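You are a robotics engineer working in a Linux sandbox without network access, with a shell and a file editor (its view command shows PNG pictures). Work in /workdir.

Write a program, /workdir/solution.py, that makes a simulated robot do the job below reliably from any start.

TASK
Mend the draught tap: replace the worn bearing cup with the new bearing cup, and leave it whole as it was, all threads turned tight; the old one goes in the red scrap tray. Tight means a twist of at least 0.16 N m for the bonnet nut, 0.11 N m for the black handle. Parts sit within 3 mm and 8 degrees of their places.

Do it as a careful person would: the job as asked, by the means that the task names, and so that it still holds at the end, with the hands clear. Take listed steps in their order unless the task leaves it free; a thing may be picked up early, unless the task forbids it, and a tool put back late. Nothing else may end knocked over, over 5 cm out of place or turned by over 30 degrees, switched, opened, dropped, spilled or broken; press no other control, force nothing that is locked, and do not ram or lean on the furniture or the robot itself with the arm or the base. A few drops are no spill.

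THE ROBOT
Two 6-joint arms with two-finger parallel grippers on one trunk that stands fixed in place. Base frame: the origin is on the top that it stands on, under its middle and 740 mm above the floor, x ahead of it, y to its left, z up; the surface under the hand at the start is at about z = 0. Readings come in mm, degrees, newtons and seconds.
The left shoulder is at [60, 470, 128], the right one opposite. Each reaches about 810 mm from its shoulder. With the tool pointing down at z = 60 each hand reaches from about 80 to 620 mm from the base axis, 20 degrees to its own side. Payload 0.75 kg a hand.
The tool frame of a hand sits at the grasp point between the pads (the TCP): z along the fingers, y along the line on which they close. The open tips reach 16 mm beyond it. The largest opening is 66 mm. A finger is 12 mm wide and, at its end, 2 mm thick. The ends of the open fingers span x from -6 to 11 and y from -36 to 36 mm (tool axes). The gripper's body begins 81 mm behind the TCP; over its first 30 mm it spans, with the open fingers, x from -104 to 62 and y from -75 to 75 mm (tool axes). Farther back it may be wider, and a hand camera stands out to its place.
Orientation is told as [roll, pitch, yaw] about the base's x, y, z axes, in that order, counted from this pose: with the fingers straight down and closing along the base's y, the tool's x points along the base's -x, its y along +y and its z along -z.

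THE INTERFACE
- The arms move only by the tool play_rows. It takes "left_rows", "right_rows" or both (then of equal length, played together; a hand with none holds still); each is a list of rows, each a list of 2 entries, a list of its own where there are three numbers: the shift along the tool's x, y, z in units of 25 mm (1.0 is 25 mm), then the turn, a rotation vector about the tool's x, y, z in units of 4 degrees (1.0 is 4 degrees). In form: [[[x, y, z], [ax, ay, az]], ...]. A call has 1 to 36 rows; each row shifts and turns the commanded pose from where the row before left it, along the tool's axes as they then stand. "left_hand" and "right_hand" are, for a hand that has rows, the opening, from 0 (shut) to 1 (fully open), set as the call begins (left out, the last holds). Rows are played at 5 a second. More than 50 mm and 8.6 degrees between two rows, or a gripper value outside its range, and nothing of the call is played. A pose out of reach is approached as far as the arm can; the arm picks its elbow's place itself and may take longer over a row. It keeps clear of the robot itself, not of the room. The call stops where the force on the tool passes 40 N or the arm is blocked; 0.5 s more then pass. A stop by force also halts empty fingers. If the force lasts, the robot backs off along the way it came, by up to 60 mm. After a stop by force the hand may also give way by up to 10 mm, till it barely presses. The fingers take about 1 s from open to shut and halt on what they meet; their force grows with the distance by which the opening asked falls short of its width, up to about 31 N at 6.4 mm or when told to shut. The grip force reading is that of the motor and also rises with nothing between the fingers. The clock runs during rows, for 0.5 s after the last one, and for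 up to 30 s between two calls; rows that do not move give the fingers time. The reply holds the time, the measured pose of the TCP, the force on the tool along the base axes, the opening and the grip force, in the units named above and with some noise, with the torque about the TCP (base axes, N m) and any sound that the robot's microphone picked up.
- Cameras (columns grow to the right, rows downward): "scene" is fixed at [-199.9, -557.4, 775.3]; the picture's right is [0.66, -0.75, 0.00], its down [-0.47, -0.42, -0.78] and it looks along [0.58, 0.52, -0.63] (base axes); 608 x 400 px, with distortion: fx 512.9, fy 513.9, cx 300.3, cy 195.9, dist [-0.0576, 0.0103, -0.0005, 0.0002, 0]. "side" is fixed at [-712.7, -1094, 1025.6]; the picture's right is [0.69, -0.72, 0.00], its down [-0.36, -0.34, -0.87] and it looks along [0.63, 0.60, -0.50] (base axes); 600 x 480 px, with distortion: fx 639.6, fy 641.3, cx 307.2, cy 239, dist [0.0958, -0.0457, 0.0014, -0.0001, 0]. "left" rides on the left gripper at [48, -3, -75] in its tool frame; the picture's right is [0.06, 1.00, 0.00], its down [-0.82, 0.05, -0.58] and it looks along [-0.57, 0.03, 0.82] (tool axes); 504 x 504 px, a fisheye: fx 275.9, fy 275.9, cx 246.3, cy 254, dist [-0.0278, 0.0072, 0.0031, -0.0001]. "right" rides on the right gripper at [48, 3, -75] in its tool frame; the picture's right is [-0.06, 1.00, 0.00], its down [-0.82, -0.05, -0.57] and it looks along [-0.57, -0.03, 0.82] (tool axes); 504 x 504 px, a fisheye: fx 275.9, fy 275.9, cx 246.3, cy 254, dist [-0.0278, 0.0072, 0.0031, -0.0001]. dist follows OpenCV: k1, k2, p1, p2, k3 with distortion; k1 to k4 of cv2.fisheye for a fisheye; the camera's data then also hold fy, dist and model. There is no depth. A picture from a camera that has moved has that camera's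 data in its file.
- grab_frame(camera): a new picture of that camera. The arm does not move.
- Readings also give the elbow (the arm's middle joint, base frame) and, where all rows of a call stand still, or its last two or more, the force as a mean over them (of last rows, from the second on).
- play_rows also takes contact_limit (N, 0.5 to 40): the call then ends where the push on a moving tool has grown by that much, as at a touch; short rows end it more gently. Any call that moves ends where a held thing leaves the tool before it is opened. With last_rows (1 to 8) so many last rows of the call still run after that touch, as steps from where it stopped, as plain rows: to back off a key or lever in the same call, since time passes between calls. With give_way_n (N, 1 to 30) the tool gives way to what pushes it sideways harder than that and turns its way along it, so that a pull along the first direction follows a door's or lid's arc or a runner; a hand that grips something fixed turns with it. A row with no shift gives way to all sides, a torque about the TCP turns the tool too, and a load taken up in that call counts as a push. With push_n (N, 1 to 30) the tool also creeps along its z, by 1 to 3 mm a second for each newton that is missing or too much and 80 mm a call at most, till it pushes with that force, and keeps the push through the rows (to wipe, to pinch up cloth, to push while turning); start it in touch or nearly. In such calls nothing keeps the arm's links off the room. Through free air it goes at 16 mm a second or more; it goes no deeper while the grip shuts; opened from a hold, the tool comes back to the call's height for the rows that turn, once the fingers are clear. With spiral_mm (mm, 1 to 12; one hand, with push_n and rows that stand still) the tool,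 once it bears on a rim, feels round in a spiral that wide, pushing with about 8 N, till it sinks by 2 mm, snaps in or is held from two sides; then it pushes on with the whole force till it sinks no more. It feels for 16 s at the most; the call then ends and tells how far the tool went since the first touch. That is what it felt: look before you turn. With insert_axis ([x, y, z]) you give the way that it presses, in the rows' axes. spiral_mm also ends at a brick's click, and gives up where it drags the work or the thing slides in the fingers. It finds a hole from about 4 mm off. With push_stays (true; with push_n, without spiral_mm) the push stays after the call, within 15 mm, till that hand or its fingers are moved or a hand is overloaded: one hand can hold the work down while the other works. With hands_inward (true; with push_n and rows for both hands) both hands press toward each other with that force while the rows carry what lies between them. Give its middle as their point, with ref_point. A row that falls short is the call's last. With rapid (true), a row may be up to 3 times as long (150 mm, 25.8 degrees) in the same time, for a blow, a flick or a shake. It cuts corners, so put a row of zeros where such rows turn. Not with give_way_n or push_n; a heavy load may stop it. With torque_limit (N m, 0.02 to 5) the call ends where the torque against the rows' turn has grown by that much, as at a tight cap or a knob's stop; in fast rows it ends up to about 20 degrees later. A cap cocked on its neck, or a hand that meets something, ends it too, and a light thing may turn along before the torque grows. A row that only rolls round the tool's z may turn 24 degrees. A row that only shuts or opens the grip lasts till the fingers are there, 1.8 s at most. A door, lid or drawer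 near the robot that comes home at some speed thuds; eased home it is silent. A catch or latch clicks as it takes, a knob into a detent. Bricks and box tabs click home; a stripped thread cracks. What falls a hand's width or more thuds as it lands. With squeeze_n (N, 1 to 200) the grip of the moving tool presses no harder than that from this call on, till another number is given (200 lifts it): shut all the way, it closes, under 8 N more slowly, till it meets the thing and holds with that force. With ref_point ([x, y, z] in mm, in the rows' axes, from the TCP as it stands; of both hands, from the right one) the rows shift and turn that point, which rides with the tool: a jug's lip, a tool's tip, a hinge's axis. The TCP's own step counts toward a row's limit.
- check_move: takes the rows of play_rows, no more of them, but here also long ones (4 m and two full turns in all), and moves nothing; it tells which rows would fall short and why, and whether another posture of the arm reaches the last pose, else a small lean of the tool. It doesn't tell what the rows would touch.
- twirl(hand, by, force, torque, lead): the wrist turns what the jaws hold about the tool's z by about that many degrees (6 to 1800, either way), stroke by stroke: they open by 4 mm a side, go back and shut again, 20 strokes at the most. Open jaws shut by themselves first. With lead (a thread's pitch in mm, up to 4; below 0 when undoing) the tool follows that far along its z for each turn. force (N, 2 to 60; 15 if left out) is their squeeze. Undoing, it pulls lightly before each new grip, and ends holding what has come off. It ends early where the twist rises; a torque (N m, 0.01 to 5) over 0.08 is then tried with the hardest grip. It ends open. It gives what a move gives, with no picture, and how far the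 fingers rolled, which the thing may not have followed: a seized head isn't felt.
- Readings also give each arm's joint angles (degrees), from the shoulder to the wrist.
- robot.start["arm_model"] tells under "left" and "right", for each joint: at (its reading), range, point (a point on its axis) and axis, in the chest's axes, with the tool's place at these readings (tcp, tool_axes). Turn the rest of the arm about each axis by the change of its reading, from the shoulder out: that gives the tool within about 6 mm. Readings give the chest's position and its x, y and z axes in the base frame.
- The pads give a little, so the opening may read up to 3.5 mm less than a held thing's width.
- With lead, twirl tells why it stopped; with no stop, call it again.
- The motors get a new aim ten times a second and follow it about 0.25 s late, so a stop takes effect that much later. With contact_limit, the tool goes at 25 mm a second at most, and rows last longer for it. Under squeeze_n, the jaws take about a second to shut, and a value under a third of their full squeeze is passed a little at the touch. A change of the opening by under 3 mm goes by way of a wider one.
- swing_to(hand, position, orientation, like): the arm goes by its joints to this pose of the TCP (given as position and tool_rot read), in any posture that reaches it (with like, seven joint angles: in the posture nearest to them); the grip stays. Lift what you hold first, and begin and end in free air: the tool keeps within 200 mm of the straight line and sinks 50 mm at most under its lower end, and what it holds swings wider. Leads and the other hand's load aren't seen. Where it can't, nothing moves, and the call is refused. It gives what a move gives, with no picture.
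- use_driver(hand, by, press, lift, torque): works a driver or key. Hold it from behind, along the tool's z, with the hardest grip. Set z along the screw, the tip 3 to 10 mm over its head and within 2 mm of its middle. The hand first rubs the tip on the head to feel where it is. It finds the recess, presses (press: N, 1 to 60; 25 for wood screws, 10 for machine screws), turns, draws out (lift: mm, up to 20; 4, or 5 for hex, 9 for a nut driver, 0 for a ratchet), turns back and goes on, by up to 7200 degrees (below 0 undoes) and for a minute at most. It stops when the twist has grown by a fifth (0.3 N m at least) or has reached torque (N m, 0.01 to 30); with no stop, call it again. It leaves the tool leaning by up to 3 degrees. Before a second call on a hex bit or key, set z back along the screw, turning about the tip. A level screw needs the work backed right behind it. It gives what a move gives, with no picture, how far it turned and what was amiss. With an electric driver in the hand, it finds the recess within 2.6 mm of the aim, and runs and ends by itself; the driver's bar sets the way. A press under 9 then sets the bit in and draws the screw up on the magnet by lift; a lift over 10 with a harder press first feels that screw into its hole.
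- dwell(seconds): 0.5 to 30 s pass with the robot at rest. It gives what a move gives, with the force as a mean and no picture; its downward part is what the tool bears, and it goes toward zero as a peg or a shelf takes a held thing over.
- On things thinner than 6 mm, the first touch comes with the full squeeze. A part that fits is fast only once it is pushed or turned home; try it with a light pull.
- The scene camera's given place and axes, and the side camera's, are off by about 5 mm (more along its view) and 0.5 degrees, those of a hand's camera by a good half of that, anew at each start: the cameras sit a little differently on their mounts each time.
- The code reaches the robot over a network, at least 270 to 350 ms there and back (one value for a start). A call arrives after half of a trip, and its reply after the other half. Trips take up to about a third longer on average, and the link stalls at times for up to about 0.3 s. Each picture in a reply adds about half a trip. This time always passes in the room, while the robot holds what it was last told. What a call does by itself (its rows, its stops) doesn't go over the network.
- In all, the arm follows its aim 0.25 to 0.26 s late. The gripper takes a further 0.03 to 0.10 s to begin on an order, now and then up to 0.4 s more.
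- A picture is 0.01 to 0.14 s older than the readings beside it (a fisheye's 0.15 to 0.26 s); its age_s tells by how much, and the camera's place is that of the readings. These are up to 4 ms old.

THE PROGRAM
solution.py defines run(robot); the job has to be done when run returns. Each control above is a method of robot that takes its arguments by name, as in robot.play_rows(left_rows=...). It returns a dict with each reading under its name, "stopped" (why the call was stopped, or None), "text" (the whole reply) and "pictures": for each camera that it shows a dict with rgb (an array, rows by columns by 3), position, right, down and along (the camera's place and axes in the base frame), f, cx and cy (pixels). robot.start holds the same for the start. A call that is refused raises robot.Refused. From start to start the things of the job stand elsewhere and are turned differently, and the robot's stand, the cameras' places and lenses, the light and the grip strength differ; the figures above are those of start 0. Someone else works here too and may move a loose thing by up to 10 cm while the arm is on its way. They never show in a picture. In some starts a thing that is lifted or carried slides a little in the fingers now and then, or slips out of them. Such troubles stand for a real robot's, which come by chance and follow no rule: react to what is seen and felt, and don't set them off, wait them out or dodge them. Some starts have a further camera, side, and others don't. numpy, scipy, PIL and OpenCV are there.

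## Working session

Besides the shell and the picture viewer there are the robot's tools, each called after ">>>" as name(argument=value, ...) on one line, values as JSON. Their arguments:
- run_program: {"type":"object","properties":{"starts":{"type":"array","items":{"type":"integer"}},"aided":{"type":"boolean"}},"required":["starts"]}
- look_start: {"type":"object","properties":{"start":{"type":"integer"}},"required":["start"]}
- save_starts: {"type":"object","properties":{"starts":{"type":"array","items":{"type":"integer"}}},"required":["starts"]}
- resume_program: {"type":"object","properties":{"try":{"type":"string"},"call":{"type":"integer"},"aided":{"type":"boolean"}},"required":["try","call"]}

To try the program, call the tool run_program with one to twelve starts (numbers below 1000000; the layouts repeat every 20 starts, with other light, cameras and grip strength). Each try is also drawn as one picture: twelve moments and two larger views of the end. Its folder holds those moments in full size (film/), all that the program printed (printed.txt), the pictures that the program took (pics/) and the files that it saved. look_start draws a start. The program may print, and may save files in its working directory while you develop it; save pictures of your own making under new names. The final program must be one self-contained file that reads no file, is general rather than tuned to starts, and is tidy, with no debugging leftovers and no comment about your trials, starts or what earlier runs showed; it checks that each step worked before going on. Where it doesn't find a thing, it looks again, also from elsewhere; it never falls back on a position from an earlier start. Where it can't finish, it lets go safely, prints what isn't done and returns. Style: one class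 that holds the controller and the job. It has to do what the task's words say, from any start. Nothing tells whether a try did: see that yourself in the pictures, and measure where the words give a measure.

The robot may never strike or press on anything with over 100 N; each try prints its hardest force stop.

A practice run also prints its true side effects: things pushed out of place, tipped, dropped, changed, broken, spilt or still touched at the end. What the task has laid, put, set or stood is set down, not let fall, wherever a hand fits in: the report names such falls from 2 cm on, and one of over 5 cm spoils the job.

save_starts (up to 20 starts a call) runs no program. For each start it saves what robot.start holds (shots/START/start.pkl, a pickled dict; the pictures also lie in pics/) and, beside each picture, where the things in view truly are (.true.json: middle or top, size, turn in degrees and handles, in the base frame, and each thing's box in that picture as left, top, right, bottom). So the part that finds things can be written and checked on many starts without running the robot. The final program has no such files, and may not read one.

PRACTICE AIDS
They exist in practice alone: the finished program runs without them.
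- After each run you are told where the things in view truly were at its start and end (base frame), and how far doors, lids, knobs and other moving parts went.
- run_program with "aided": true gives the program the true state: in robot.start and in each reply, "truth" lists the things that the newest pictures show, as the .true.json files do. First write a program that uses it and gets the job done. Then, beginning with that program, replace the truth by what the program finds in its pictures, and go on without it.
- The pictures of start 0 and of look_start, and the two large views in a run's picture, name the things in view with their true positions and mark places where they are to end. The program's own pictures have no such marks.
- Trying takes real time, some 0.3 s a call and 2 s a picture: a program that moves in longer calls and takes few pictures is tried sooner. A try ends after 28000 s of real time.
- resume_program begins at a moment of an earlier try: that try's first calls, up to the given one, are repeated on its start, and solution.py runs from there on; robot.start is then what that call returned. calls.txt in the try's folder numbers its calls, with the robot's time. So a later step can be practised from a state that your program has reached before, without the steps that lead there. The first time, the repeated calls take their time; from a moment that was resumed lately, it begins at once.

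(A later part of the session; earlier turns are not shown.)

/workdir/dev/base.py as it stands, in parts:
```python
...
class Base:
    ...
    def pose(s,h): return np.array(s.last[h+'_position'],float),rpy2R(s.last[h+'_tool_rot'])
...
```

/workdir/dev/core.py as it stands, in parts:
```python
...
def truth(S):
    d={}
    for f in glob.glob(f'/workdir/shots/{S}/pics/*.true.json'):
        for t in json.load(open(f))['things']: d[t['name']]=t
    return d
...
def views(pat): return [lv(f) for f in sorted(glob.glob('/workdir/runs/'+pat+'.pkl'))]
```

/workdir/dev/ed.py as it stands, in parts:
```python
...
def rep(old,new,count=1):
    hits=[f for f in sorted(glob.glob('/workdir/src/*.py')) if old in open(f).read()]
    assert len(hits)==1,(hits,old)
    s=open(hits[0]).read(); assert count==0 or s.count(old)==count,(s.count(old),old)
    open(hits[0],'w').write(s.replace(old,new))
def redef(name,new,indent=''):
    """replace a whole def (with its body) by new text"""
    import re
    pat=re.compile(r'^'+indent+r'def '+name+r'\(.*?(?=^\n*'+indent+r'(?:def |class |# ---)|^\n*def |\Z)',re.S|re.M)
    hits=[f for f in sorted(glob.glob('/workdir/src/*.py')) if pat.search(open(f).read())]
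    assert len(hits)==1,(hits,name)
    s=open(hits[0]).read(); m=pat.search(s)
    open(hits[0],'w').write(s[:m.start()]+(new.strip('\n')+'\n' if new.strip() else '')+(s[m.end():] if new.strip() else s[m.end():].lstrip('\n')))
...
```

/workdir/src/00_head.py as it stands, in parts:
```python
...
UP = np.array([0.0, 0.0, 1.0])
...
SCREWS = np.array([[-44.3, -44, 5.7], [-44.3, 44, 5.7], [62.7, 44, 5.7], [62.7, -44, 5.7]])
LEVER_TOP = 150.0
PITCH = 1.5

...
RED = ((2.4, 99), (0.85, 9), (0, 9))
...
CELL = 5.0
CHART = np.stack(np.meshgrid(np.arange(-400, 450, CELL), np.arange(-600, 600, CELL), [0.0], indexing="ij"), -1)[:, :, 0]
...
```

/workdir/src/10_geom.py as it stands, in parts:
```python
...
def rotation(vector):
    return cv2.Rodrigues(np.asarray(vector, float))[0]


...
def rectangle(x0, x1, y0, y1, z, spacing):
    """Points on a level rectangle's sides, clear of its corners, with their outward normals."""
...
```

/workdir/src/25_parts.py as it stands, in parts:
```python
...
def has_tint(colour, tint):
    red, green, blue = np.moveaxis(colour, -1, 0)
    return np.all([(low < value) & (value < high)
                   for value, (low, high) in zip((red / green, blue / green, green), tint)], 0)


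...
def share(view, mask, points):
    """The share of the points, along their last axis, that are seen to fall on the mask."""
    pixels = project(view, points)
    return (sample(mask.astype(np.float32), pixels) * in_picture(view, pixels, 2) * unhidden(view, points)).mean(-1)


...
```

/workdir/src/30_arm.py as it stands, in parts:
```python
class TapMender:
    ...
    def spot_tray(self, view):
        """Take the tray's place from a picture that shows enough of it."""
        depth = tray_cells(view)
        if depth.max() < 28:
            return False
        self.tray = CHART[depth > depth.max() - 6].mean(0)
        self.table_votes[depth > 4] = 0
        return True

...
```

```bash
cd /workdir && cat dev/hooks.py dev/core.py dev/ed.py dev/mos.py dev/q7.py dev/q5.py dev/build.sh; ls runs/020_start0 | head -100; tail -60 runs/020_start0/printed.txt
```

```text
import pickle, time, os, traceback
np.set_printoptions(linewidth=200, suppress=True, precision=1)
_fit_held, _confirm_part, _fit_upright = fit_held, confirm_part, fit_upright
DEV = None


def truth_foot(name):
    t = DEV.T.get(name)
    if t is None or DEV.origin is None: return None
    return np.r_[np.array(t['centre'][:2]) - DEV.origin, t['foot_top_z'][0]]


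def fit_held(view, part, expected):
    hold, sup = _fit_held(view, part, expected)
    t = truth_foot(part.name) if part.name in view.truth else None
    print(f'    held {part.name} sup {sup:.2f} exp', expected[:3, 3], 'fit', hold[:3, 3], 'tilt %.1f' % np.degrees(difference(hold, expected)[1]), '' if t is None else f'true {apply(np.linalg.inv(view.tool), t)} tilt {DEV.T[part.name]["tilt"]}')
    return hold, sup


def confirm_part(view, part, guesses):
    foot = _confirm_part(view, part, guesses)
    print(f'    find {part.name} near', guesses[0], '->', foot, 'true', truth_foot(part.name) if part.name in view.truth else '')
    return foot


def fit_upright(view, part, foot, reach, rise=0.3):
    f, sup = _fit_upright(view, part, foot, reach, rise)
    if part is LEVER or foot[2] > 50:
        t = DEV.T.get('ball lever' if part is LEVER else part.name, {})
        print(f'    fit {part.name}', f, 'sup %.2f' % sup, t.get('centre'), t.get('tilt'), t.get('yaw'))
    return f, sup


class Dev(TapMender):
    ncall = 0; t = 0; origin = None; depth = 0

    def __init__(self, robot):
        global DEV
        DEV = self; self.T = {}; self.stackname = []
        TapMender.__init__(self, robot)
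        for t in robot.start.get('truth', []):
            if t['name'] in ('black handle', 'bonnet nut'): self.origin = np.array(t['centre'][:2])

    def call(self, control, **a):
        r = TapMender.call(self, control, **a)
        self.ncall += 1; self.last = r
        if 'truth' in r: self.T.update({t['name']: t for t in r['truth']})
        if control != 'grab_frame':
            self.t = r['t']
            extra = [l for l in r['text'].split('\n') if not l.startswith(('left', 'right', 'chest', 't:'))]
            if r['stopped'] or 'push_n' in a or any(l.strip() for l in extra):
                print(f'  ! [{self.ncall} t={r["t"]}]', {k: v for k, v in a.items() if 'rows' not in k}, ' '.join(extra)[:300])
        return r

    def picture(self, arm):
        view = TapMender.picture(self, arm)
        view.raw = self.last['pictures'][arm.name]; view.truth = {t['name']: t for t in self.last.get('truth', [])}
        view.name = f'v{self.ncall:03d}_{arm.name[0]}_' + (self.stackname[-1] if self.stackname else '')
        cv2.imwrite(view.name + '.png', view.raw['rgb'][:, :, ::-1])
        self.dump(arm, view)
        return view

    def dump(self, arm, view):
        pickle.dump(dict(pic={k: v for k, v in view.raw.items() if k != 'rgb'}, pose=view.pose, tool=getattr(view, 'tool', None), joints=view.joints, hand=arm.name,
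                         opening=arm.opening, errors=arm.errors, bench=arm.bench, truth=list(view.truth.values()), origin=self.origin,
                         part=arm.part and arm.part.name, hold=arm.hold, places={p.name: f for p, f in self.places.items()}), open(view.name + '.pkl', 'wb'))

    def look(self, arm):
        view = TapMender.look(self, arm)
        self.dump(arm, view)
        if self.stackname[-1:] == ['study']: print(view.fit and (view.fit.support, round(float(np.linalg.norm(view.fit.change[3:])), 1)), end=' ')
        return view

    def chart(self, view):
        TapMender.chart(self, view)
        im = np.dstack([np.clip(self.from_paper, 0, 255), np.clip(self.from_things * 2, 0, 255), 255 * (self.table_votes == 0)]).astype(np.uint8)
        cv2.imwrite('chart.png', cv2.resize(im[::-1, ::-1], None, fx=3, fy=3, interpolation=0))

    def roll(self, arm, degrees, pitch=0.0, pace=23.9, rest=0):
        TapMender.roll(self, arm, degrees, pitch, pace, rest)
        if rest: print(f'[{degrees:.0f} {arm.twist:.2f}]', end=' ')
        elif pitch: print('    stroke', self.tool(arm)[:3, 3], 'Tz', arm.twist, 'open', arm.opening)

    def lower_to(self, arm, pose, *a, **k):
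        n = self.ncall
        o = TapMender.lower_to(self, arm, pose, *a, **k)
        print(f'    lower n={self.ncall - n}', pose[:3, 3], 'miss', difference(pose, self.tool(arm)) * [57, 57, 57, 1, 1, 1], 'droop', arm.droop[3:], 'drag', arm.drag[3:], 'lean %.1f' % lean_of(pose))
        return o

    def feel_down(self, arm, most):
        n = self.ncall; z = self.foot(arm)
        ok = TapMender.feel_down(self, arm, most)
        print(f'    feel n={self.ncall - n}', ok, z, '->', self.foot(arm), 'F', self.last[arm.name + '_force'])
        return ok

    def grip(self, arm, part, foot, view=None):
        p0 = self.tool(arm)[:3, 3]
        try: TapMender.grip(self, arm, part, foot, view)
        finally:
            if self.stackname[-1] != 'regrip': print(f'    grip {part.name} open', arm.opening, 'force', self.last[arm.name + '_finger_force'], 'hold', arm.hold[:3, 3] if arm.part else None, 'crept', self.tool(arm)[:3, 3] - p0)


def traced(name, loud):
    f = getattr(TapMender, name)
    def g(self, *a, **k):
        if loud: print(f'{"  " * (loud - 1)}{name} [{self.ncall} t={self.t:.0f}]', *[getattr(x, 'name', x) for x in a if not callable(x)])
        self.stackname.append(name)
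        try: return f(self, *a, **k)
        finally: self.stackname.pop()
    setattr(Dev, name, g)


for _n, _l in dict(orient=1, study=1, strip=1, scrap=1, refit=1, straighten_handle=1, take_off=2, put_aside=2, pick_up=2, close_in=2, thread_on=2, tighten=2, start_thread=0, find_lever=0,
                   set_down=2, regrip=0, check_hold=0, reach_round=0, find_tray=0, recover=1, give_up=1).items():
    if hasattr(TapMender, _n): traced(_n, _l)


def run(robot):
    s = Dev(robot)
    try: s.mend()
    except Exception: print(traceback.format_exc())
    print('end', s.ncall, s.t, 'cpu %.0f' % time.process_time())
import glob,pickle,json,os
for f in sorted(glob.glob('/workdir/src/[0-2]*.py')): exec(compile(open(f).read(),f,'exec'))
np.set_printoptions(linewidth=200,suppress=True,precision=2)
def rpy(v): return Rotation.from_euler('xyz',v,degrees=True).as_matrix()@FINGERS_DOWN
def hview(arm,st,pic):
    h=arm.name; v0=make_view(st['pictures'][h]); off=(v0.pose@np.linalg.inv(arm.camera))[:3,3]-st[h+'_position']
    v=make_view(pic); T=v.pose@np.linalg.inv(arm.camera); T[:3,3]-=off; v.joints=inverse(arm,T,arm.joints); v.rgb=pic['rgb']; return v
def save(f,rgb): cv2.imwrite(f,np.ascontiguousarray(rgb[:,:,::-1]))
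def truth(S):
    d={}
    for f in glob.glob(f'/workdir/shots/{S}/pics/*.true.json'):
        for t in json.load(open(f))['things']: d[t['name']]=t
    return d
def lv(f):
    """load a dev view"""
    f=f if f.startswith('/') else '/workdir/runs/'+f
    f=f[:-4] if f.endswith(('.png','.pkl')) else f
    d=pickle.load(open(f+'.pkl','rb')); rgb=cv2.imread(f+'.png')[:,:,::-1]
    v=make_view(dict(d['pic'],rgb=rgb)); v.pose=d['pose']; v.tool=d['tool']; v.rgb=rgb; v.opening=d['opening']; v.name=f.split('/')[-2].replace('_start','s')+'/'+f.split('/')[-1]
    v.truth={t['name']:t for t in (d['truth'] or [])}; v.d=d
    return v
def overlay(v,centre,half,curves=(),pts=(),size=500,gamma=0.7):
    c=np.round(centre).astype(int); S=size/(2*half)
    M=np.array([[S,0,-(c[0]-half)*S],[0,S,-(c[1]-half)*S]],float)
    im=cv2.warpAffine((255*(v.rgb/255.)**gamma).astype(np.uint8),M,(size,size),flags=cv2.INTER_CUBIC)
    for cv_ in curves:
        p=(cv_-(c-half))*S
        for q in p: cv2.circle(im,tuple(np.round(q).astype(int).tolist()),1,(0,255,255),-1)
    for ps in pts:
        for q in (ps-(c-half))*S: cv2.circle(im,tuple(np.round(q).astype(int).tolist()),1,(255,0,255),-1)
    im=np.ascontiguousarray(im[::-1,::-1]); cv2.putText(im,v.name,(3,14),0,0.5,(255,255,0),1); return im
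def sheet(ims,cols=3,f='/workdir/dev/a.png'):
    ims=list(ims)
    while len(ims)%cols: ims.append(ims[0]*0)
    save(f,np.vstack([np.hstack(ims[i:i+cols]) for i in range(0,len(ims),cols)]))
PARTS={p.name:p for p in (NEW_CUP,WORN_CUP,WASHER,NUT,COLLAR,HANDLE)}
def tfoot(v,name):
    t=v.truth.get(name)
    return None if t is None else np.r_[np.array(t['centre'][:2])-v.d['origin'],t['foot_top_z'][0]]
def views(pat): return [lv(f) for f in sorted(glob.glob('/workdir/runs/'+pat+'.pkl'))]
import glob
def rep(old,new,count=1):
    hits=[f for f in sorted(glob.glob('/workdir/src/*.py')) if old in open(f).read()]
    assert len(hits)==1,(hits,old)
    s=open(hits[0]).read(); assert count==0 or s.count(old)==count,(s.count(old),old)
    open(hits[0],'w').write(s.replace(old,new))
def redef(name,new,indent=''):
    """replace a whole def (with its body) by new text"""
    import re
    pat=re.compile(r'^'+indent+r'def '+name+r'\(.*?(?=^\n*'+indent+r'(?:def |class |# ---)|^\n*def |\Z)',re.S|re.M)
    hits=[f for f in sorted(glob.glob('/workdir/src/*.py')) if pat.search(open(f).read())]
    assert len(hits)==1,(hits,name)
    s=open(hits[0]).read(); m=pat.search(s)
    open(hits[0],'w').write(s[:m.start()]+(new.strip('\n')+'\n' if new.strip() else '')+(s[m.end():] if new.strip() else s[m.end():].lstrip('\n')))
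def meth(name,new): redef(name,new,'    ')
import sys,cv2,numpy as np
# mos.py out cols scale rot files...
out,cols,sc,rot=sys.argv[1],int(sys.argv[2]),float(sys.argv[3]),int(sys.argv[4])
ims=[]
for f in sys.argv[5:]:
    crop=None
    if '@' in f: f,c=f.split('@'); crop=list(map(int,c.split(',')))
    im=cv2.imread(f)
    if crop: im=im[crop[1]:crop[3],crop[0]:crop[2]]
    if rot: im=im[::-1,::-1]
    im=cv2.resize(im,None,fx=sc,fy=sc,interpolation=cv2.INTER_CUBIC if sc>1 else cv2.INTER_AREA)
    im=np.ascontiguousarray(im)
    cv2.putText(im,f.split('/')[-1][:-4],(3,14),0,0.5,(0,255,255),1)
    ims.append(im)
H=max(i.shape[0] for i in ims);W=max(i.shape[1] for i in ims)
rows=(len(ims)+cols-1)//cols
M=np.zeros((rows*H,cols*W,3),np.uint8)
for k,i in enumerate(ims): M[k//cols*H:k//cols*H+i.shape[0],k%cols*W:k%cols*W+i.shape[1]]=i
cv2.imwrite(out,M)
from core import *
import sys
ims=[]
for v in views(sys.argv[1]+'/v*set_down'):
    n=list(v.d['places'])[-1]; P=PARTS[n]; c=tfoot(v,n)
    foot,sup=fit_upright(v,P,v.d['places'][n],6)
    print(v.name,n,c,foot,sup,share(v,tinted(v,P),foot+face_ring(P)),[(round(float(s),2),f) for s,f in spot_part(v,P,c,140)])
for v in views(sys.argv[1]+'/v*check_hold'):
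    P=PARTS[v.d['part']]; h,sup=fit_held(v,P,v.d['hold']); W=v.tool@h
    print(v.name,h[:3,3],sup,np.degrees(difference(h,frame(FINGERS_DOWN))[1]),apply(np.linalg.inv(v.tool),tfoot(v,P.name)))
    pts,_=rim_points(P,W,v.pose[:3,3])
    ims.append(overlay(v,project(v,apply(W,UP*P.height*.6)),40 if P.radius<12 else 100,[project(v,apply(W,pts))],size=450))
sheet(ims,3)
from core import *
from scipy.optimize import least_squares
import sys
fs=sorted(glob.glob('/workdir/runs/0[01]*/v*.pkl'))
V=[lv(f) for f in fs]
def rimpts(rim,eye,foot,P):
    p=P._replace(rims=(rim,)); return rim_points(p,frame(origin=foot),eye)
for P in [NEW_CUP,WORN_CUP,WASHER,NUT,COLLAR,HANDLE]:
    D=[]
    for v in V:
        t=v.truth.get(P.name)
        if not t or t['tilt']>0: continue
        c=np.array(t['centre'])-[345,70,0]; c[2]=t['foot_top_z'][0]
        if c[2]>0.5 and (np.hypot(*c[:2])<10 and c[2]<151): continue
        px=project(v,c+[0,0,P.height/2]); d=np.linalg.norm(c+[0,0,P.height]-v.pose[:3,3])
        if not in_picture(v,px,25) or d>200: continue
        foot,sup=fit_upright(v,P,c)
        if sup<0.55 or np.abs(foot-c).max()>2.5: continue
        obs=[]
        for rim in P.rims:
            pts,tan=rimpts(rim,v.pose[:3,3],foot,P)
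            pix,n=outline_normals(v,pts+foot,tan,pts*UP+foot)
            found,sl=find_edges(v.colour,pix,n,2.5); g=sl>0.04
            obs.append((pts[g],found[g],n[g]))
        D.append((v,c,obs))
    nr=len(P.rims)
    def res(x):
        r=[x[:nr]/0.5,x[nr:2*nr]/1.0]
        for k,(v,c,obs) in enumerate(D):
            dx=x[2*nr+3*k:2*nr+3*k+3]; r.append(dx/[.15,.15,.15])
            for j,(pts,found,n) in enumerate(obs):
                q=pts*np.r_[[1+x[j]/P.rims[j][0]]*2,1]+UP*x[nr+j]
                r.append(((project(v,q+c+dx)-found)*n).sum(1)/0.7)
        return np.concatenate(r)
    if not D: continue
    s=least_squares(res,np.zeros(2*nr+3*len(D)),loss='soft_l1')
    print(P.name,len(D),[(round(r[0]+s.x[j],2),round(r[1]+s.x[nr+j],2)) for j,r in enumerate(P.rims)],'was',[r[:2] for r in P.rims]); print(s.x[2*nr:].reshape(-1,3).T)
#!/bin/bash
# build.sh [extra] : development build with logging ; build.sh final : the clean program
cd /workdir
if [ "$1" = final ]; then cat src/*.py > solution.py; else cat src/*.py dev/hooks.py ${1:+dev/$1} > solution.py; fi
python3 -c "import ast;ast.parse(open('solution.py').read())"; python3 -m pyflakes solution.py 2>/dev/null | head
calls.txt
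chart.png
film
film.png
pics
printed.txt
solution.py
v003_l_orient.pkl
v003_l_orient.png
v005_l_orient.pkl
v005_l_orient.png
v007_l_orient.pkl
v007_l_orient.png
v010_r_orient.pkl
v010_r_orient.png
v012_r_orient.pkl
v012_r_orient.png
v014_r_orient.pkl
v014_r_orient.png
v017_l_study.pkl
v017_l_study.png
v019_l_study.pkl
v019_l_study.png
v021_l_study.pkl
v021_l_study.png
v023_l_study.pkl
v023_l_study.png
v025_l_study.pkl
v025_l_study.png
v027_l_study.pkl
v027_l_study.png
v030_l_reach_round.pkl
v030_l_reach_round.png
v057_l_check_hold.pkl
v057_l_check_hold.png
v070_l_set_down.pkl
v070_l_set_down.png
v072_l_reach_round.pkl
v072_l_reach_round.png
v081_l_check_hold.pkl
v081_l_check_hold.png
v094_l_set_down.pkl
v094_l_set_down.png
v096_l_reach_round.pkl
v096_l_reach_round.png
v122_l_check_hold.pkl
v122_l_check_hold.png
v134_l_set_down.pkl
v134_l_set_down.png
v136_l_reach_round.pkl
v136_l_reach_round.png
v144_l_check_hold.pkl
v144_l_check_hold.png
v156_l_set_down.pkl
v156_l_set_down.png
v158_l_reach_round.pkl
v158_l_reach_round.png
v167_l_scrap.pkl
v167_l_scrap.png
v169_l_scrap.pkl
v169_l_scrap.png
v171_l_find_tray.pkl
v171_l_find_tray.png
v173_l_find_tray.pkl
v173_l_find_tray.png
v175_l_find_tray.pkl
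v175_l_find_tray.png
v177_l_find_tray.pkl
v177_l_find_tray.png
v179_l_find_tray.pkl
v179_l_find_tray.png
v181_l_find_tray.pkl
v181_l_find_tray.png
v183_l_find_tray.pkl
v183_l_find_tray.png
v186_r_study.pkl
v186_r_study.png
v188_r_study.pkl
v188_r_study.png
v190_r_study.pkl
v190_r_study.png
v192_r_study.pkl
v192_r_study.png
v194_r_study.pkl
v194_r_study.png
v196_r_study.pkl
v196_r_study.png
v198_r_find_tray.pkl
v198_r_find_tray.png
v201_l_scrap.pkl
v201_l_scrap.png
v203_l_scrap.pkl
v203_l_scrap.png
v205_l_find_tray.pkl
v205_l_find_tray.png
v207_l_find_tray.pkl
v207_l_find_tray.png
v209_l_find_tray.pkl
v209_l_find_tray.png
v211_l_find_tray.pkl
    grip bonnet nut open 32.9 force 30.5 hold [-0.5  0.  24. ] crept [-0.7  0.9 -1.8]
    stroke [ -0.5  -0.2 116.2] Tz -0.1 open 32.7
    stroke [ -0.8   0.3 116.2] Tz -0.09 open 33.3
    stroke [ -0.9   1.5 117.2] Tz -0.09 open 33.1
    stroke [ -0.7   1.4 117.6] Tz -0.05 open 33.4
  put_aside [120 t=266] left
    held bonnet nut sup 0.76 exp [-0.5  0.  24. ] fit [ 0.8  0.4 18.9] tilt 0.4 true [ 0.4 -0.5 20.2] tilt 2
  set_down [122 t=273] left [105. 110.   0.] -30
    lower n=4 [105.4 109.4  25.9] miss [ 0.1  0.3 -0.2 -1.4 -1.5 -0.3] droop [0.4 0.2 4.3] drag [-3.   1.2 -7.7] lean 0.6
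    feel n=5 True [106.6 111.4   7.3] -> [106.5 111.1   1. ] F [2.0, 1.0, 5.4]
    find bonnet nut near [106.5 111.1   0. ] -> [106.6 111.1   0.2] true [106. 110.   0.]
strip [134 t=291] friction washer
  take_off [134 t=291] friction washer
    lower n=4 [  0.  -2. 129.] miss [-0.1  0.   0.1  0.3  0.   0. ] droop [-0.4 -0.6  5.9] drag [-2.5  0.6 -9.3] lean 0.0
    grip friction washer open 21.0 force 31.0 hold [ 1.2  0.  15.6] crept [-0.4  0.8 -1.4]
  put_aside [142 t=311] left
    held friction washer sup 0.94 exp [ 1.2  0.  15.6] fit [ 3.4  0.2 15. ] tilt 3.3 true [ 3.3  0.2 16.1] tilt 2
  set_down [144 t=317] left [-135.  -30.    0.] -165
    lower n=4 [-137.6  -30.4   22.1] miss [ 0.1 -0.3  0.3  1.5  1.  -0.7] droop [-2.1 -1.3  3.3] drag [-0.1  2.9 -7. ] lean 3.0
    feel n=5 True [-136.6  -31.     7.7] -> [-135.7  -31.5    0.7] F [-0.2, -1.0, 4.9]
    find friction washer near [-135.7  -31.5    0. ] -> [-136.   -32.     0.2] true [-136.  -32.    0.]
scrap [156 t=335] worn bearing cup
  take_off [156 t=335] worn bearing cup
    lower n=5 [  0.   -2.  121.5] miss [ 0.2  0.1  0.  -0.7 -0.1 -2.8] droop [-0.6  0.4  5.3] drag [ 0.1  0.9 -6.4] lean 0.0
    grip worn bearing cup open 16.8 force 31.1 hold [ 1.9  0.  27.6] crept [-1.  -0.1 -1.7]
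study [184 t=406] right
(45, 1.9) (50, 2.1) (51, 0.4) (44, 0.2) (48, 0.5) (40, 0.3) Trying again: the tray did not stay put.
recover [226 t=499] worn bearing cup
  ! [230 t=509.1] {'left_hand': 0.696969696969697} heard: thud
    lower n=5 [  0.   -2.  121.5] miss [ 0.1  0.2 -0.2 -0.4  0.  -0.4] droop [-1.5 -1.1  4.5] drag [-1.2  1.2 -7.5] lean 0.0
Trying again: the worn bearing cup left the fingers.
recover [237 t=524] worn bearing cup
    lower n=4 [  0.   -2.  121.5] miss [ 0.   0.3  0.1 -0.2  0.1  0.1] droop [-0.4 -1.2  5.9] drag [-1.8  1.4 -9.5] lean 0.0
scrap [248 t=543] worn bearing cup
  pick_up [248 t=543] worn bearing cup
  close_in [277 t=606] worn bearing cup [-62. 142.   0.] None
    find worn bearing cup near [-62. 142.   0.] -> None true 
Traceback (most recent call last):
  File "solution.py", line 1524, in run
    try: s.mend()
         ~~~~~~^^
  File "solution.py", line 1394, in mend
    self.attempt(self.scrap, WORN_CUP)
    ~~~~~~~~~~~~^^^^^^^^^^^^^^^^^^^^^^
  File "solution.py", line 1382, in attempt
    return step(part)
  File "solution.py", line 1512, in g
    try: return f(self, *a, **k)
                ~^^^^^^^^^^^^^^^
  File "solution.py", line 1312, in scrap
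    arm = self.take_off(part) if part in self.stack else self.pick_up(part)
                                                         ~~~~~~~~~~~~^^^^^^
  File "solution.py", line 1512, in g
    try: return f(self, *a, **k)
                ~^^^^^^^^^^^^^^^
  File "solution.py", line 1112, in pick_up
    raise Unfinished(f"the {part.name} was not found")
<run_path>.Unfinished: the worn bearing cup was not found

end 280 619.5 cpu 59
```

```bash
cd /workdir/runs && python3 ../dev/mos.py ../dev/a.png 4 0.75 1 020_start0/v003*.png 020_start0/v167*.png 020_start0/v169*.png 020_start0/v171*.png 020_start0/v173*.png 020_start0/v175*.png 020_start0/v198*.png 020_start0/v201*.png 020_start0/v203*.png 020_start5/v168*.png 020_start5/v170*.png 020_start5/v172*.png
```

```text
(no output)
```

View /workdir/dev/a.png

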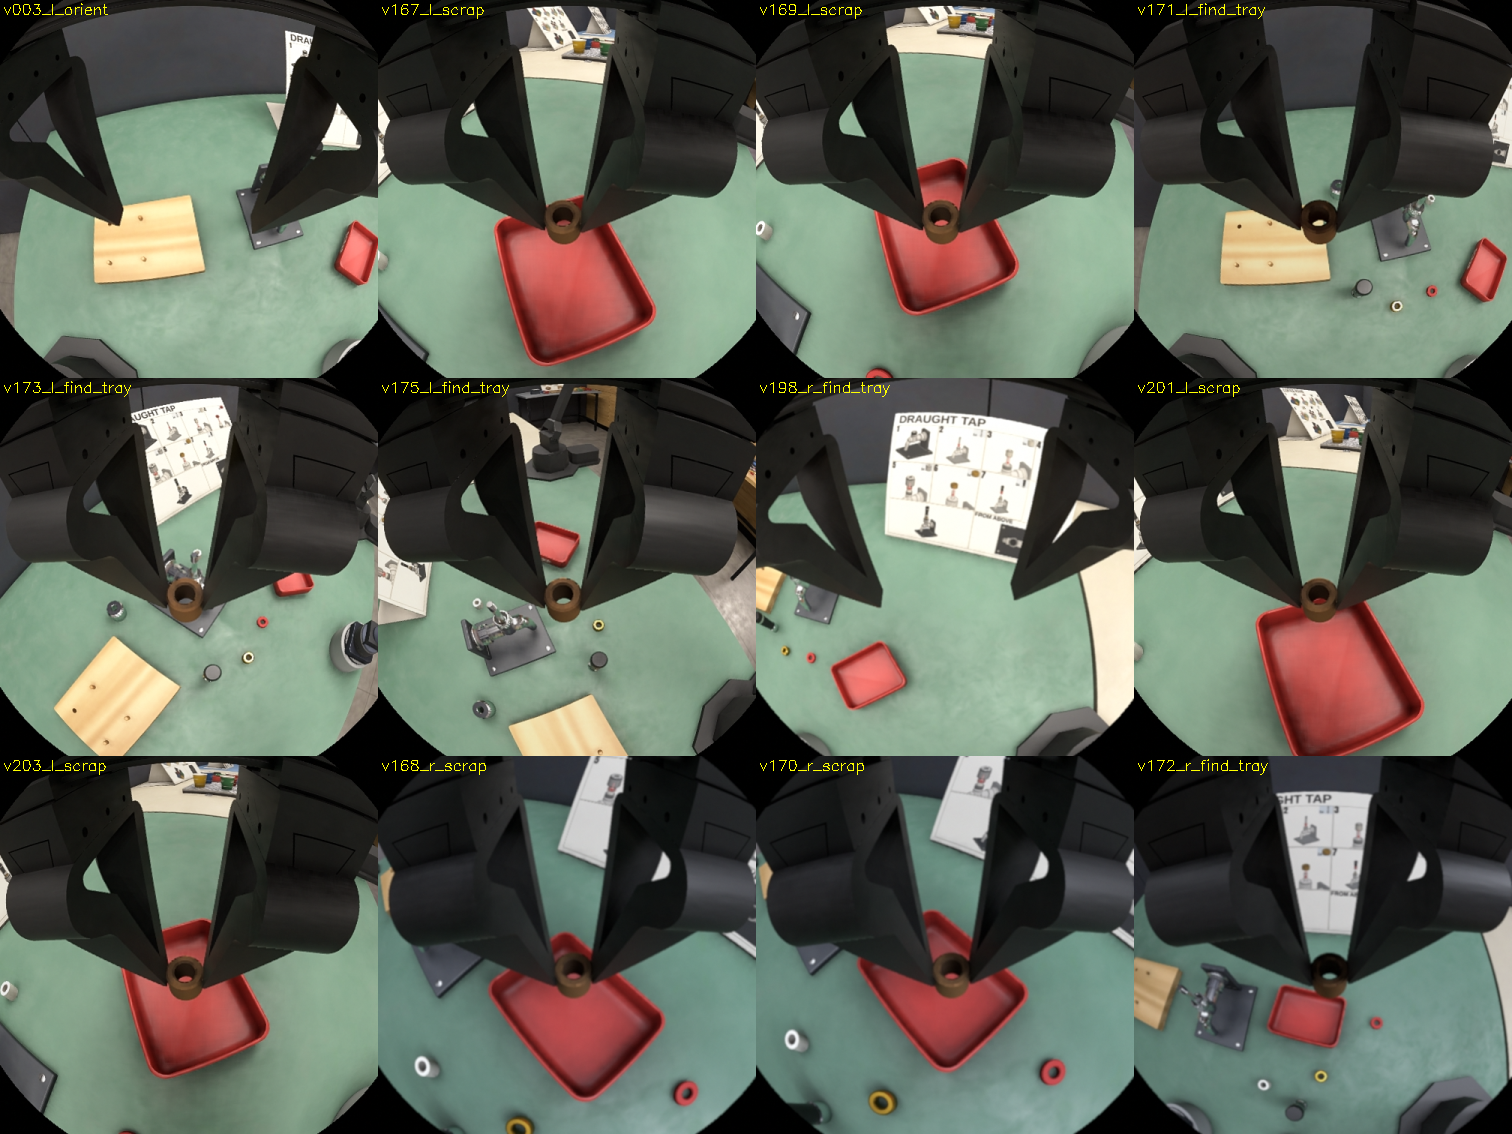

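```bash
cd /workdir/dev && cat > e2.py <<'EOF'
from ed import *
redef('tray_cells','''
def find_tray(view):
    """The middle of the red tray where a picture shows enough of its outline, or None."""
    red = ndimage.binary_closing(has_tint(view.colour, RED), iterations=2)
    depth = ndimage.distance_transform_edt(share(view, red, CHART[:, :, None] + np.outer([2, 14, 26], UP)) > 0.9)
    if depth.max() * CELL < 15:
        return None
    rim, outward = rectangle(*TRAY, 12)
    middle, grid = CHART[depth == depth.max()][0], np.mgrid[-6:7, -6:7, 0:1].reshape(3, -1).T
    for step in (6, 1.5):
        middles, best = middle + step * grid, -np.inf
        for yaw in np.radians(np.arange(0, 180, 9)):
            points, normals = middles[:, None] + rim @ rotation(UP * yaw).T, outward @ rotation(UP * yaw).T
            inner, outer = points - 4 * normals, points + 5 * normals
            outer[((view.pose[:3, 3] - points) * normals).sum(-1) > 0, 2] = 0
            scores = (share(view, red, inner) + share(view, ~red, outer)) / 2 - share(view, ~red, inner) - share(view, red, outer)
            if scores.max() > best:
                best, middle = scores.max(), middles[scores > scores.max() - 0.01].mean(0)
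    return middle if best > 0.4 else None
''')
rep('''LEVER_TOP = 150.0
''','''TRAY = (-60, 60, -45, 45, 28)
LEVER_TOP = 150.0
''')
EOF
python3 e2.py && cat > q9.py <<'EOF'
from core import *
import time
for v in views('020*/v*scrap')+views('020*/v*find_tray')+views('020*/v*study')+views('020*/v*set_down'):
    if v.tool is None: continue
    t0=time.time(); m=find_tray(v); t=v.truth.get('red scrap tray') or v.truth.get('scrap tray')
    c=None if t is None else np.array(t['centre'][:2])-v.d['origin']
    print(v.name, m, c, '' if m is None or c is None else np.round(np.linalg.norm(m[:2]-c),1), round(time.time()-t0,2))
print(list(v.truth))
EOF
python3 q9.py
```

```text
020s0/v167_l_scrap [-137.5 -173.5    0. ] [-137. -171.] 2.5 0.89
020s0/v169_l_scrap [-138.  -172.5    0. ] [-137. -171.] 1.8 0.81
020s0/v201_l_scrap [-135.75 -174.      0.  ] [-137. -171.] 3.2 0.88
020s0/v203_l_scrap [-137.5 -172.5    0. ] [-137. -171.] 1.6 0.75
020s5/v168_r_scrap [  30.  -160.5    0. ] [  30. -161.] 0.5 0.85
020s5/v170_r_scrap [  29.75 -160.5     0.  ] [  30. -161.] 0.6 0.84
020s5/v174_r_scrap [  30.5  -159.75    0.  ] [  30. -161.] 1.3 0.88
020s5/v176_r_scrap [  30.5 -160.5    0. ] [  30. -161.] 0.7 0.81
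020s5/v206_r_scrap [  29.5 -158.5    0. ] [  30. -161.] 2.5 0.8
020s5/v208_r_scrap [  27.75 -161.      0.  ] [  30. -161.] 2.2 0.87
020s5/v212_r_scrap [  30.5  -159.25    0.  ] [  30. -161.] 1.8 0.79
020s5/v214_r_scrap [  28.5  -160.25    0.  ] [  30. -161.] 1.7 0.76
020s5/v245_r_scrap [  29.5 -158.5    0. ] [  30. -161.] 2.5 0.84
020s5/v247_r_scrap [  29.  -160.5    0. ] [  30. -161.] 1.1 0.84
020s5/v251_r_scrap [  30.  -159.5    0. ] [  30. -161.] 1.5 0.81
020s5/v253_r_scrap [  28.5 -159.5    0. ] [  30. -161.] 2.1 0.72
020s5/v283_r_scrap [  29.5 -158.5    0. ] [  30. -161.] 2.5 0.87
020s5/v285_r_scrap [  28.5 -159.5    0. ] [  30. -161.] 2.1 0.87
020s5/v289_r_scrap [  31.25 -159.5     0.  ] [  30. -161.] 2.0 0.83
020s5/v291_r_scrap [  29.  -160.5    0. ] [  30. -161.] 1.1 0.75
020s5/v323_r_scrap [  30.5 -160.     0. ] [  30. -161.] 1.1 0.83
020s5/v325_r_scrap [  28.5  -160.25    0.  ] [  30. -161.] 1.7 0.85
020s5/v329_r_scrap [  30.5 -159.5    0. ] [  30. -161.] 1.6 0.82
020s5/v331_r_scrap [  29.  -160.5    0. ] [  30. -161.] 1.1 0.81
020s0/v171_l_find_tray [-134.  -164.5    0. ] [-137. -171.] 7.2 0.77
020s0/v173_l_find_tray None [-137. -171.]  0.15
020s0/v175_l_find_tray None [-137. -171.]  0.13
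020s0/v177_l_find_tray None None  0.12
020s0/v179_l_find_tray [-132. -170.    0.] [-137. -171.] 5.1 0.66
020s0/v181_l_find_tray None None  0.11
020s0/v183_l_find_tray None None  0.14
020s0/v198_r_find_tray [-135.75 -176.      0.  ] [-137. -171.] 5.2 0.76
020s0/v205_l_find_tray [-135.5 -164.5    0. ] [-137. -171.] 6.7 0.69
020s0/v207_l_find_tray None [-137. -171.]  0.13
020s0/v209_l_find_tray None [-137. -171.]  0.14
020s0/v211_l_find_tray None None  0.14
020s0/v213_l_find_tray [-137.5 -164.5    0. ] [-137. -171.] 6.5 0.86
020s0/v215_l_find_tray None None  0.14
020s0/v217_l_find_tray None None  0.12
020s0/v220_r_find_tray [-137.25 -176.      0.  ] [-137. -171.] 5.0 0.73
020s0/v222_r_find_tray None [-137. -171.]  0.11
020s0/v224_r_find_tray [-134.  -174.5    0. ] [-137. -171.] 4.6 0.84
020s0/v226_r_find_tray [-136.5 -175.     0. ] [-137. -171.] 4.0 0.69
020s5/v172_r_find_tray [  30.   -161.75    0.  ] [  30. -161.] 0.8 0.86
020s5/v178_r_find_tray [  27. -160.    0.] [  30. -161.] 3.2 0.91
020s5/v210_r_find_tray [  31. -162.    0.] [  30. -161.] 1.4 0.93
020s5/v216_r_find_tray [  33.25 -162.      0.  ] [  30. -161.] 3.4 0.97
020s5/v249_r_find_tray [  33.25 -161.5     0.  ] [  30. -161.] 3.3 0.85
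020s5/v255_r_find_tray [  33.25 -161.5     0.  ] [  30. -161.] 3.3 0.92
020s5/v287_r_find_tray [  32.5 -162.     0. ] [  30. -161.] 2.7 0.88
020s5/v293_r_find_tray [  31.5 -161.     0. ] [  30. -161.] 1.5 0.92
020s5/v327_r_find_tray [  32.5 -162.     0. ] [  30. -161.] 2.7 0.9
020s5/v333_r_find_tray [  33.25 -162.      0.  ] [  30. -161.] 3.4 0.88
020s0/v017_l_study None [-137. -171.]  0.13
020s0/v019_l_study None [-137. -171.]  0.13
020s0/v021_l_study [-133.82 -147.59    0.  ] [-137. -171.] 23.6 0.91
020s0/v023_l_study None [-137. -171.]  0.13
020s0/v025_l_study [-136. -159.    0.] [-137. -171.] 12.0 0.83
020s0/v027_l_study [-134.5 -161.     0. ] [-137. -171.] 10.3 0.92
020s0/v186_r_study [-137.  -171.5    0. ] [-137. -171.] 0.5 0.87
020s0/v188_r_study None [-137. -171.]  0.09
020s0/v190_r_study [-139.  -167.5    0. ] [-137. -171.] 4.0 0.85
020s0/v192_r_study [-137.88 -171.12    0.  ] [-137. -171.] 0.9 0.94
020s0/v194_r_study None [-137. -171.]  0.93
020s0/v196_r_study [-133.5 -170.     0. ] [-137. -171.] 3.6 0.9
020s5/v016_r_study [  31.5 -161.5    0. ] [  30. -161.] 1.6 0.81
020s5/v018_r_study [  26.5 -162.     0. ] [  30. -161.] 3.6 0.88
020s5/v020_r_study None [  30. -161.]  0.15
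020s5/v022_r_study [  30.5 -161.     0. ] [  30. -161.] 0.5 0.88
020s5/v024_r_study [  31.5 -163.     0. ] [  30. -161.] 2.5 0.85
020s5/v026_r_study [  30.75 -160.      0.  ] [  30. -161.] 1.2 0.73
020s0/v070_l_set_down None [-137. -171.]  0.15
020s0/v094_l_set_down None [-137. -171.]  0.11
020s0/v134_l_set_down None [-137. -171.]  0.14
020s0/v156_l_set_down None [-137. -171.]  0.14
020s5/v071_r_set_down [  24.5 -161.     0. ] [  30. -161.] 5.5 0.88
020s5/v094_r_set_down [  32.  -164.5    0. ] [  30. -161.] 4.0 0.91
020s5/v135_r_set_down [  19.5 -166.     0. ] [  30. -161.] 11.6 0.91
020s5/v157_r_set_down None [  30. -161.]  0.12
020s5/v194_r_set_down None [  30. -161.]  0.1
020s5/v232_r_set_down None [  30. -161.]  0.11
020s5/v271_r_set_down None [  30. -161.]  0.14
020s5/v309_r_set_down None [  30. -161.]  0.15
['new bearing cup', 'brass collar', 'bonnet nut', 'black handle', 'worn bearing cup', 'tap scrap', 'red scrap tray', 'peg board']
```

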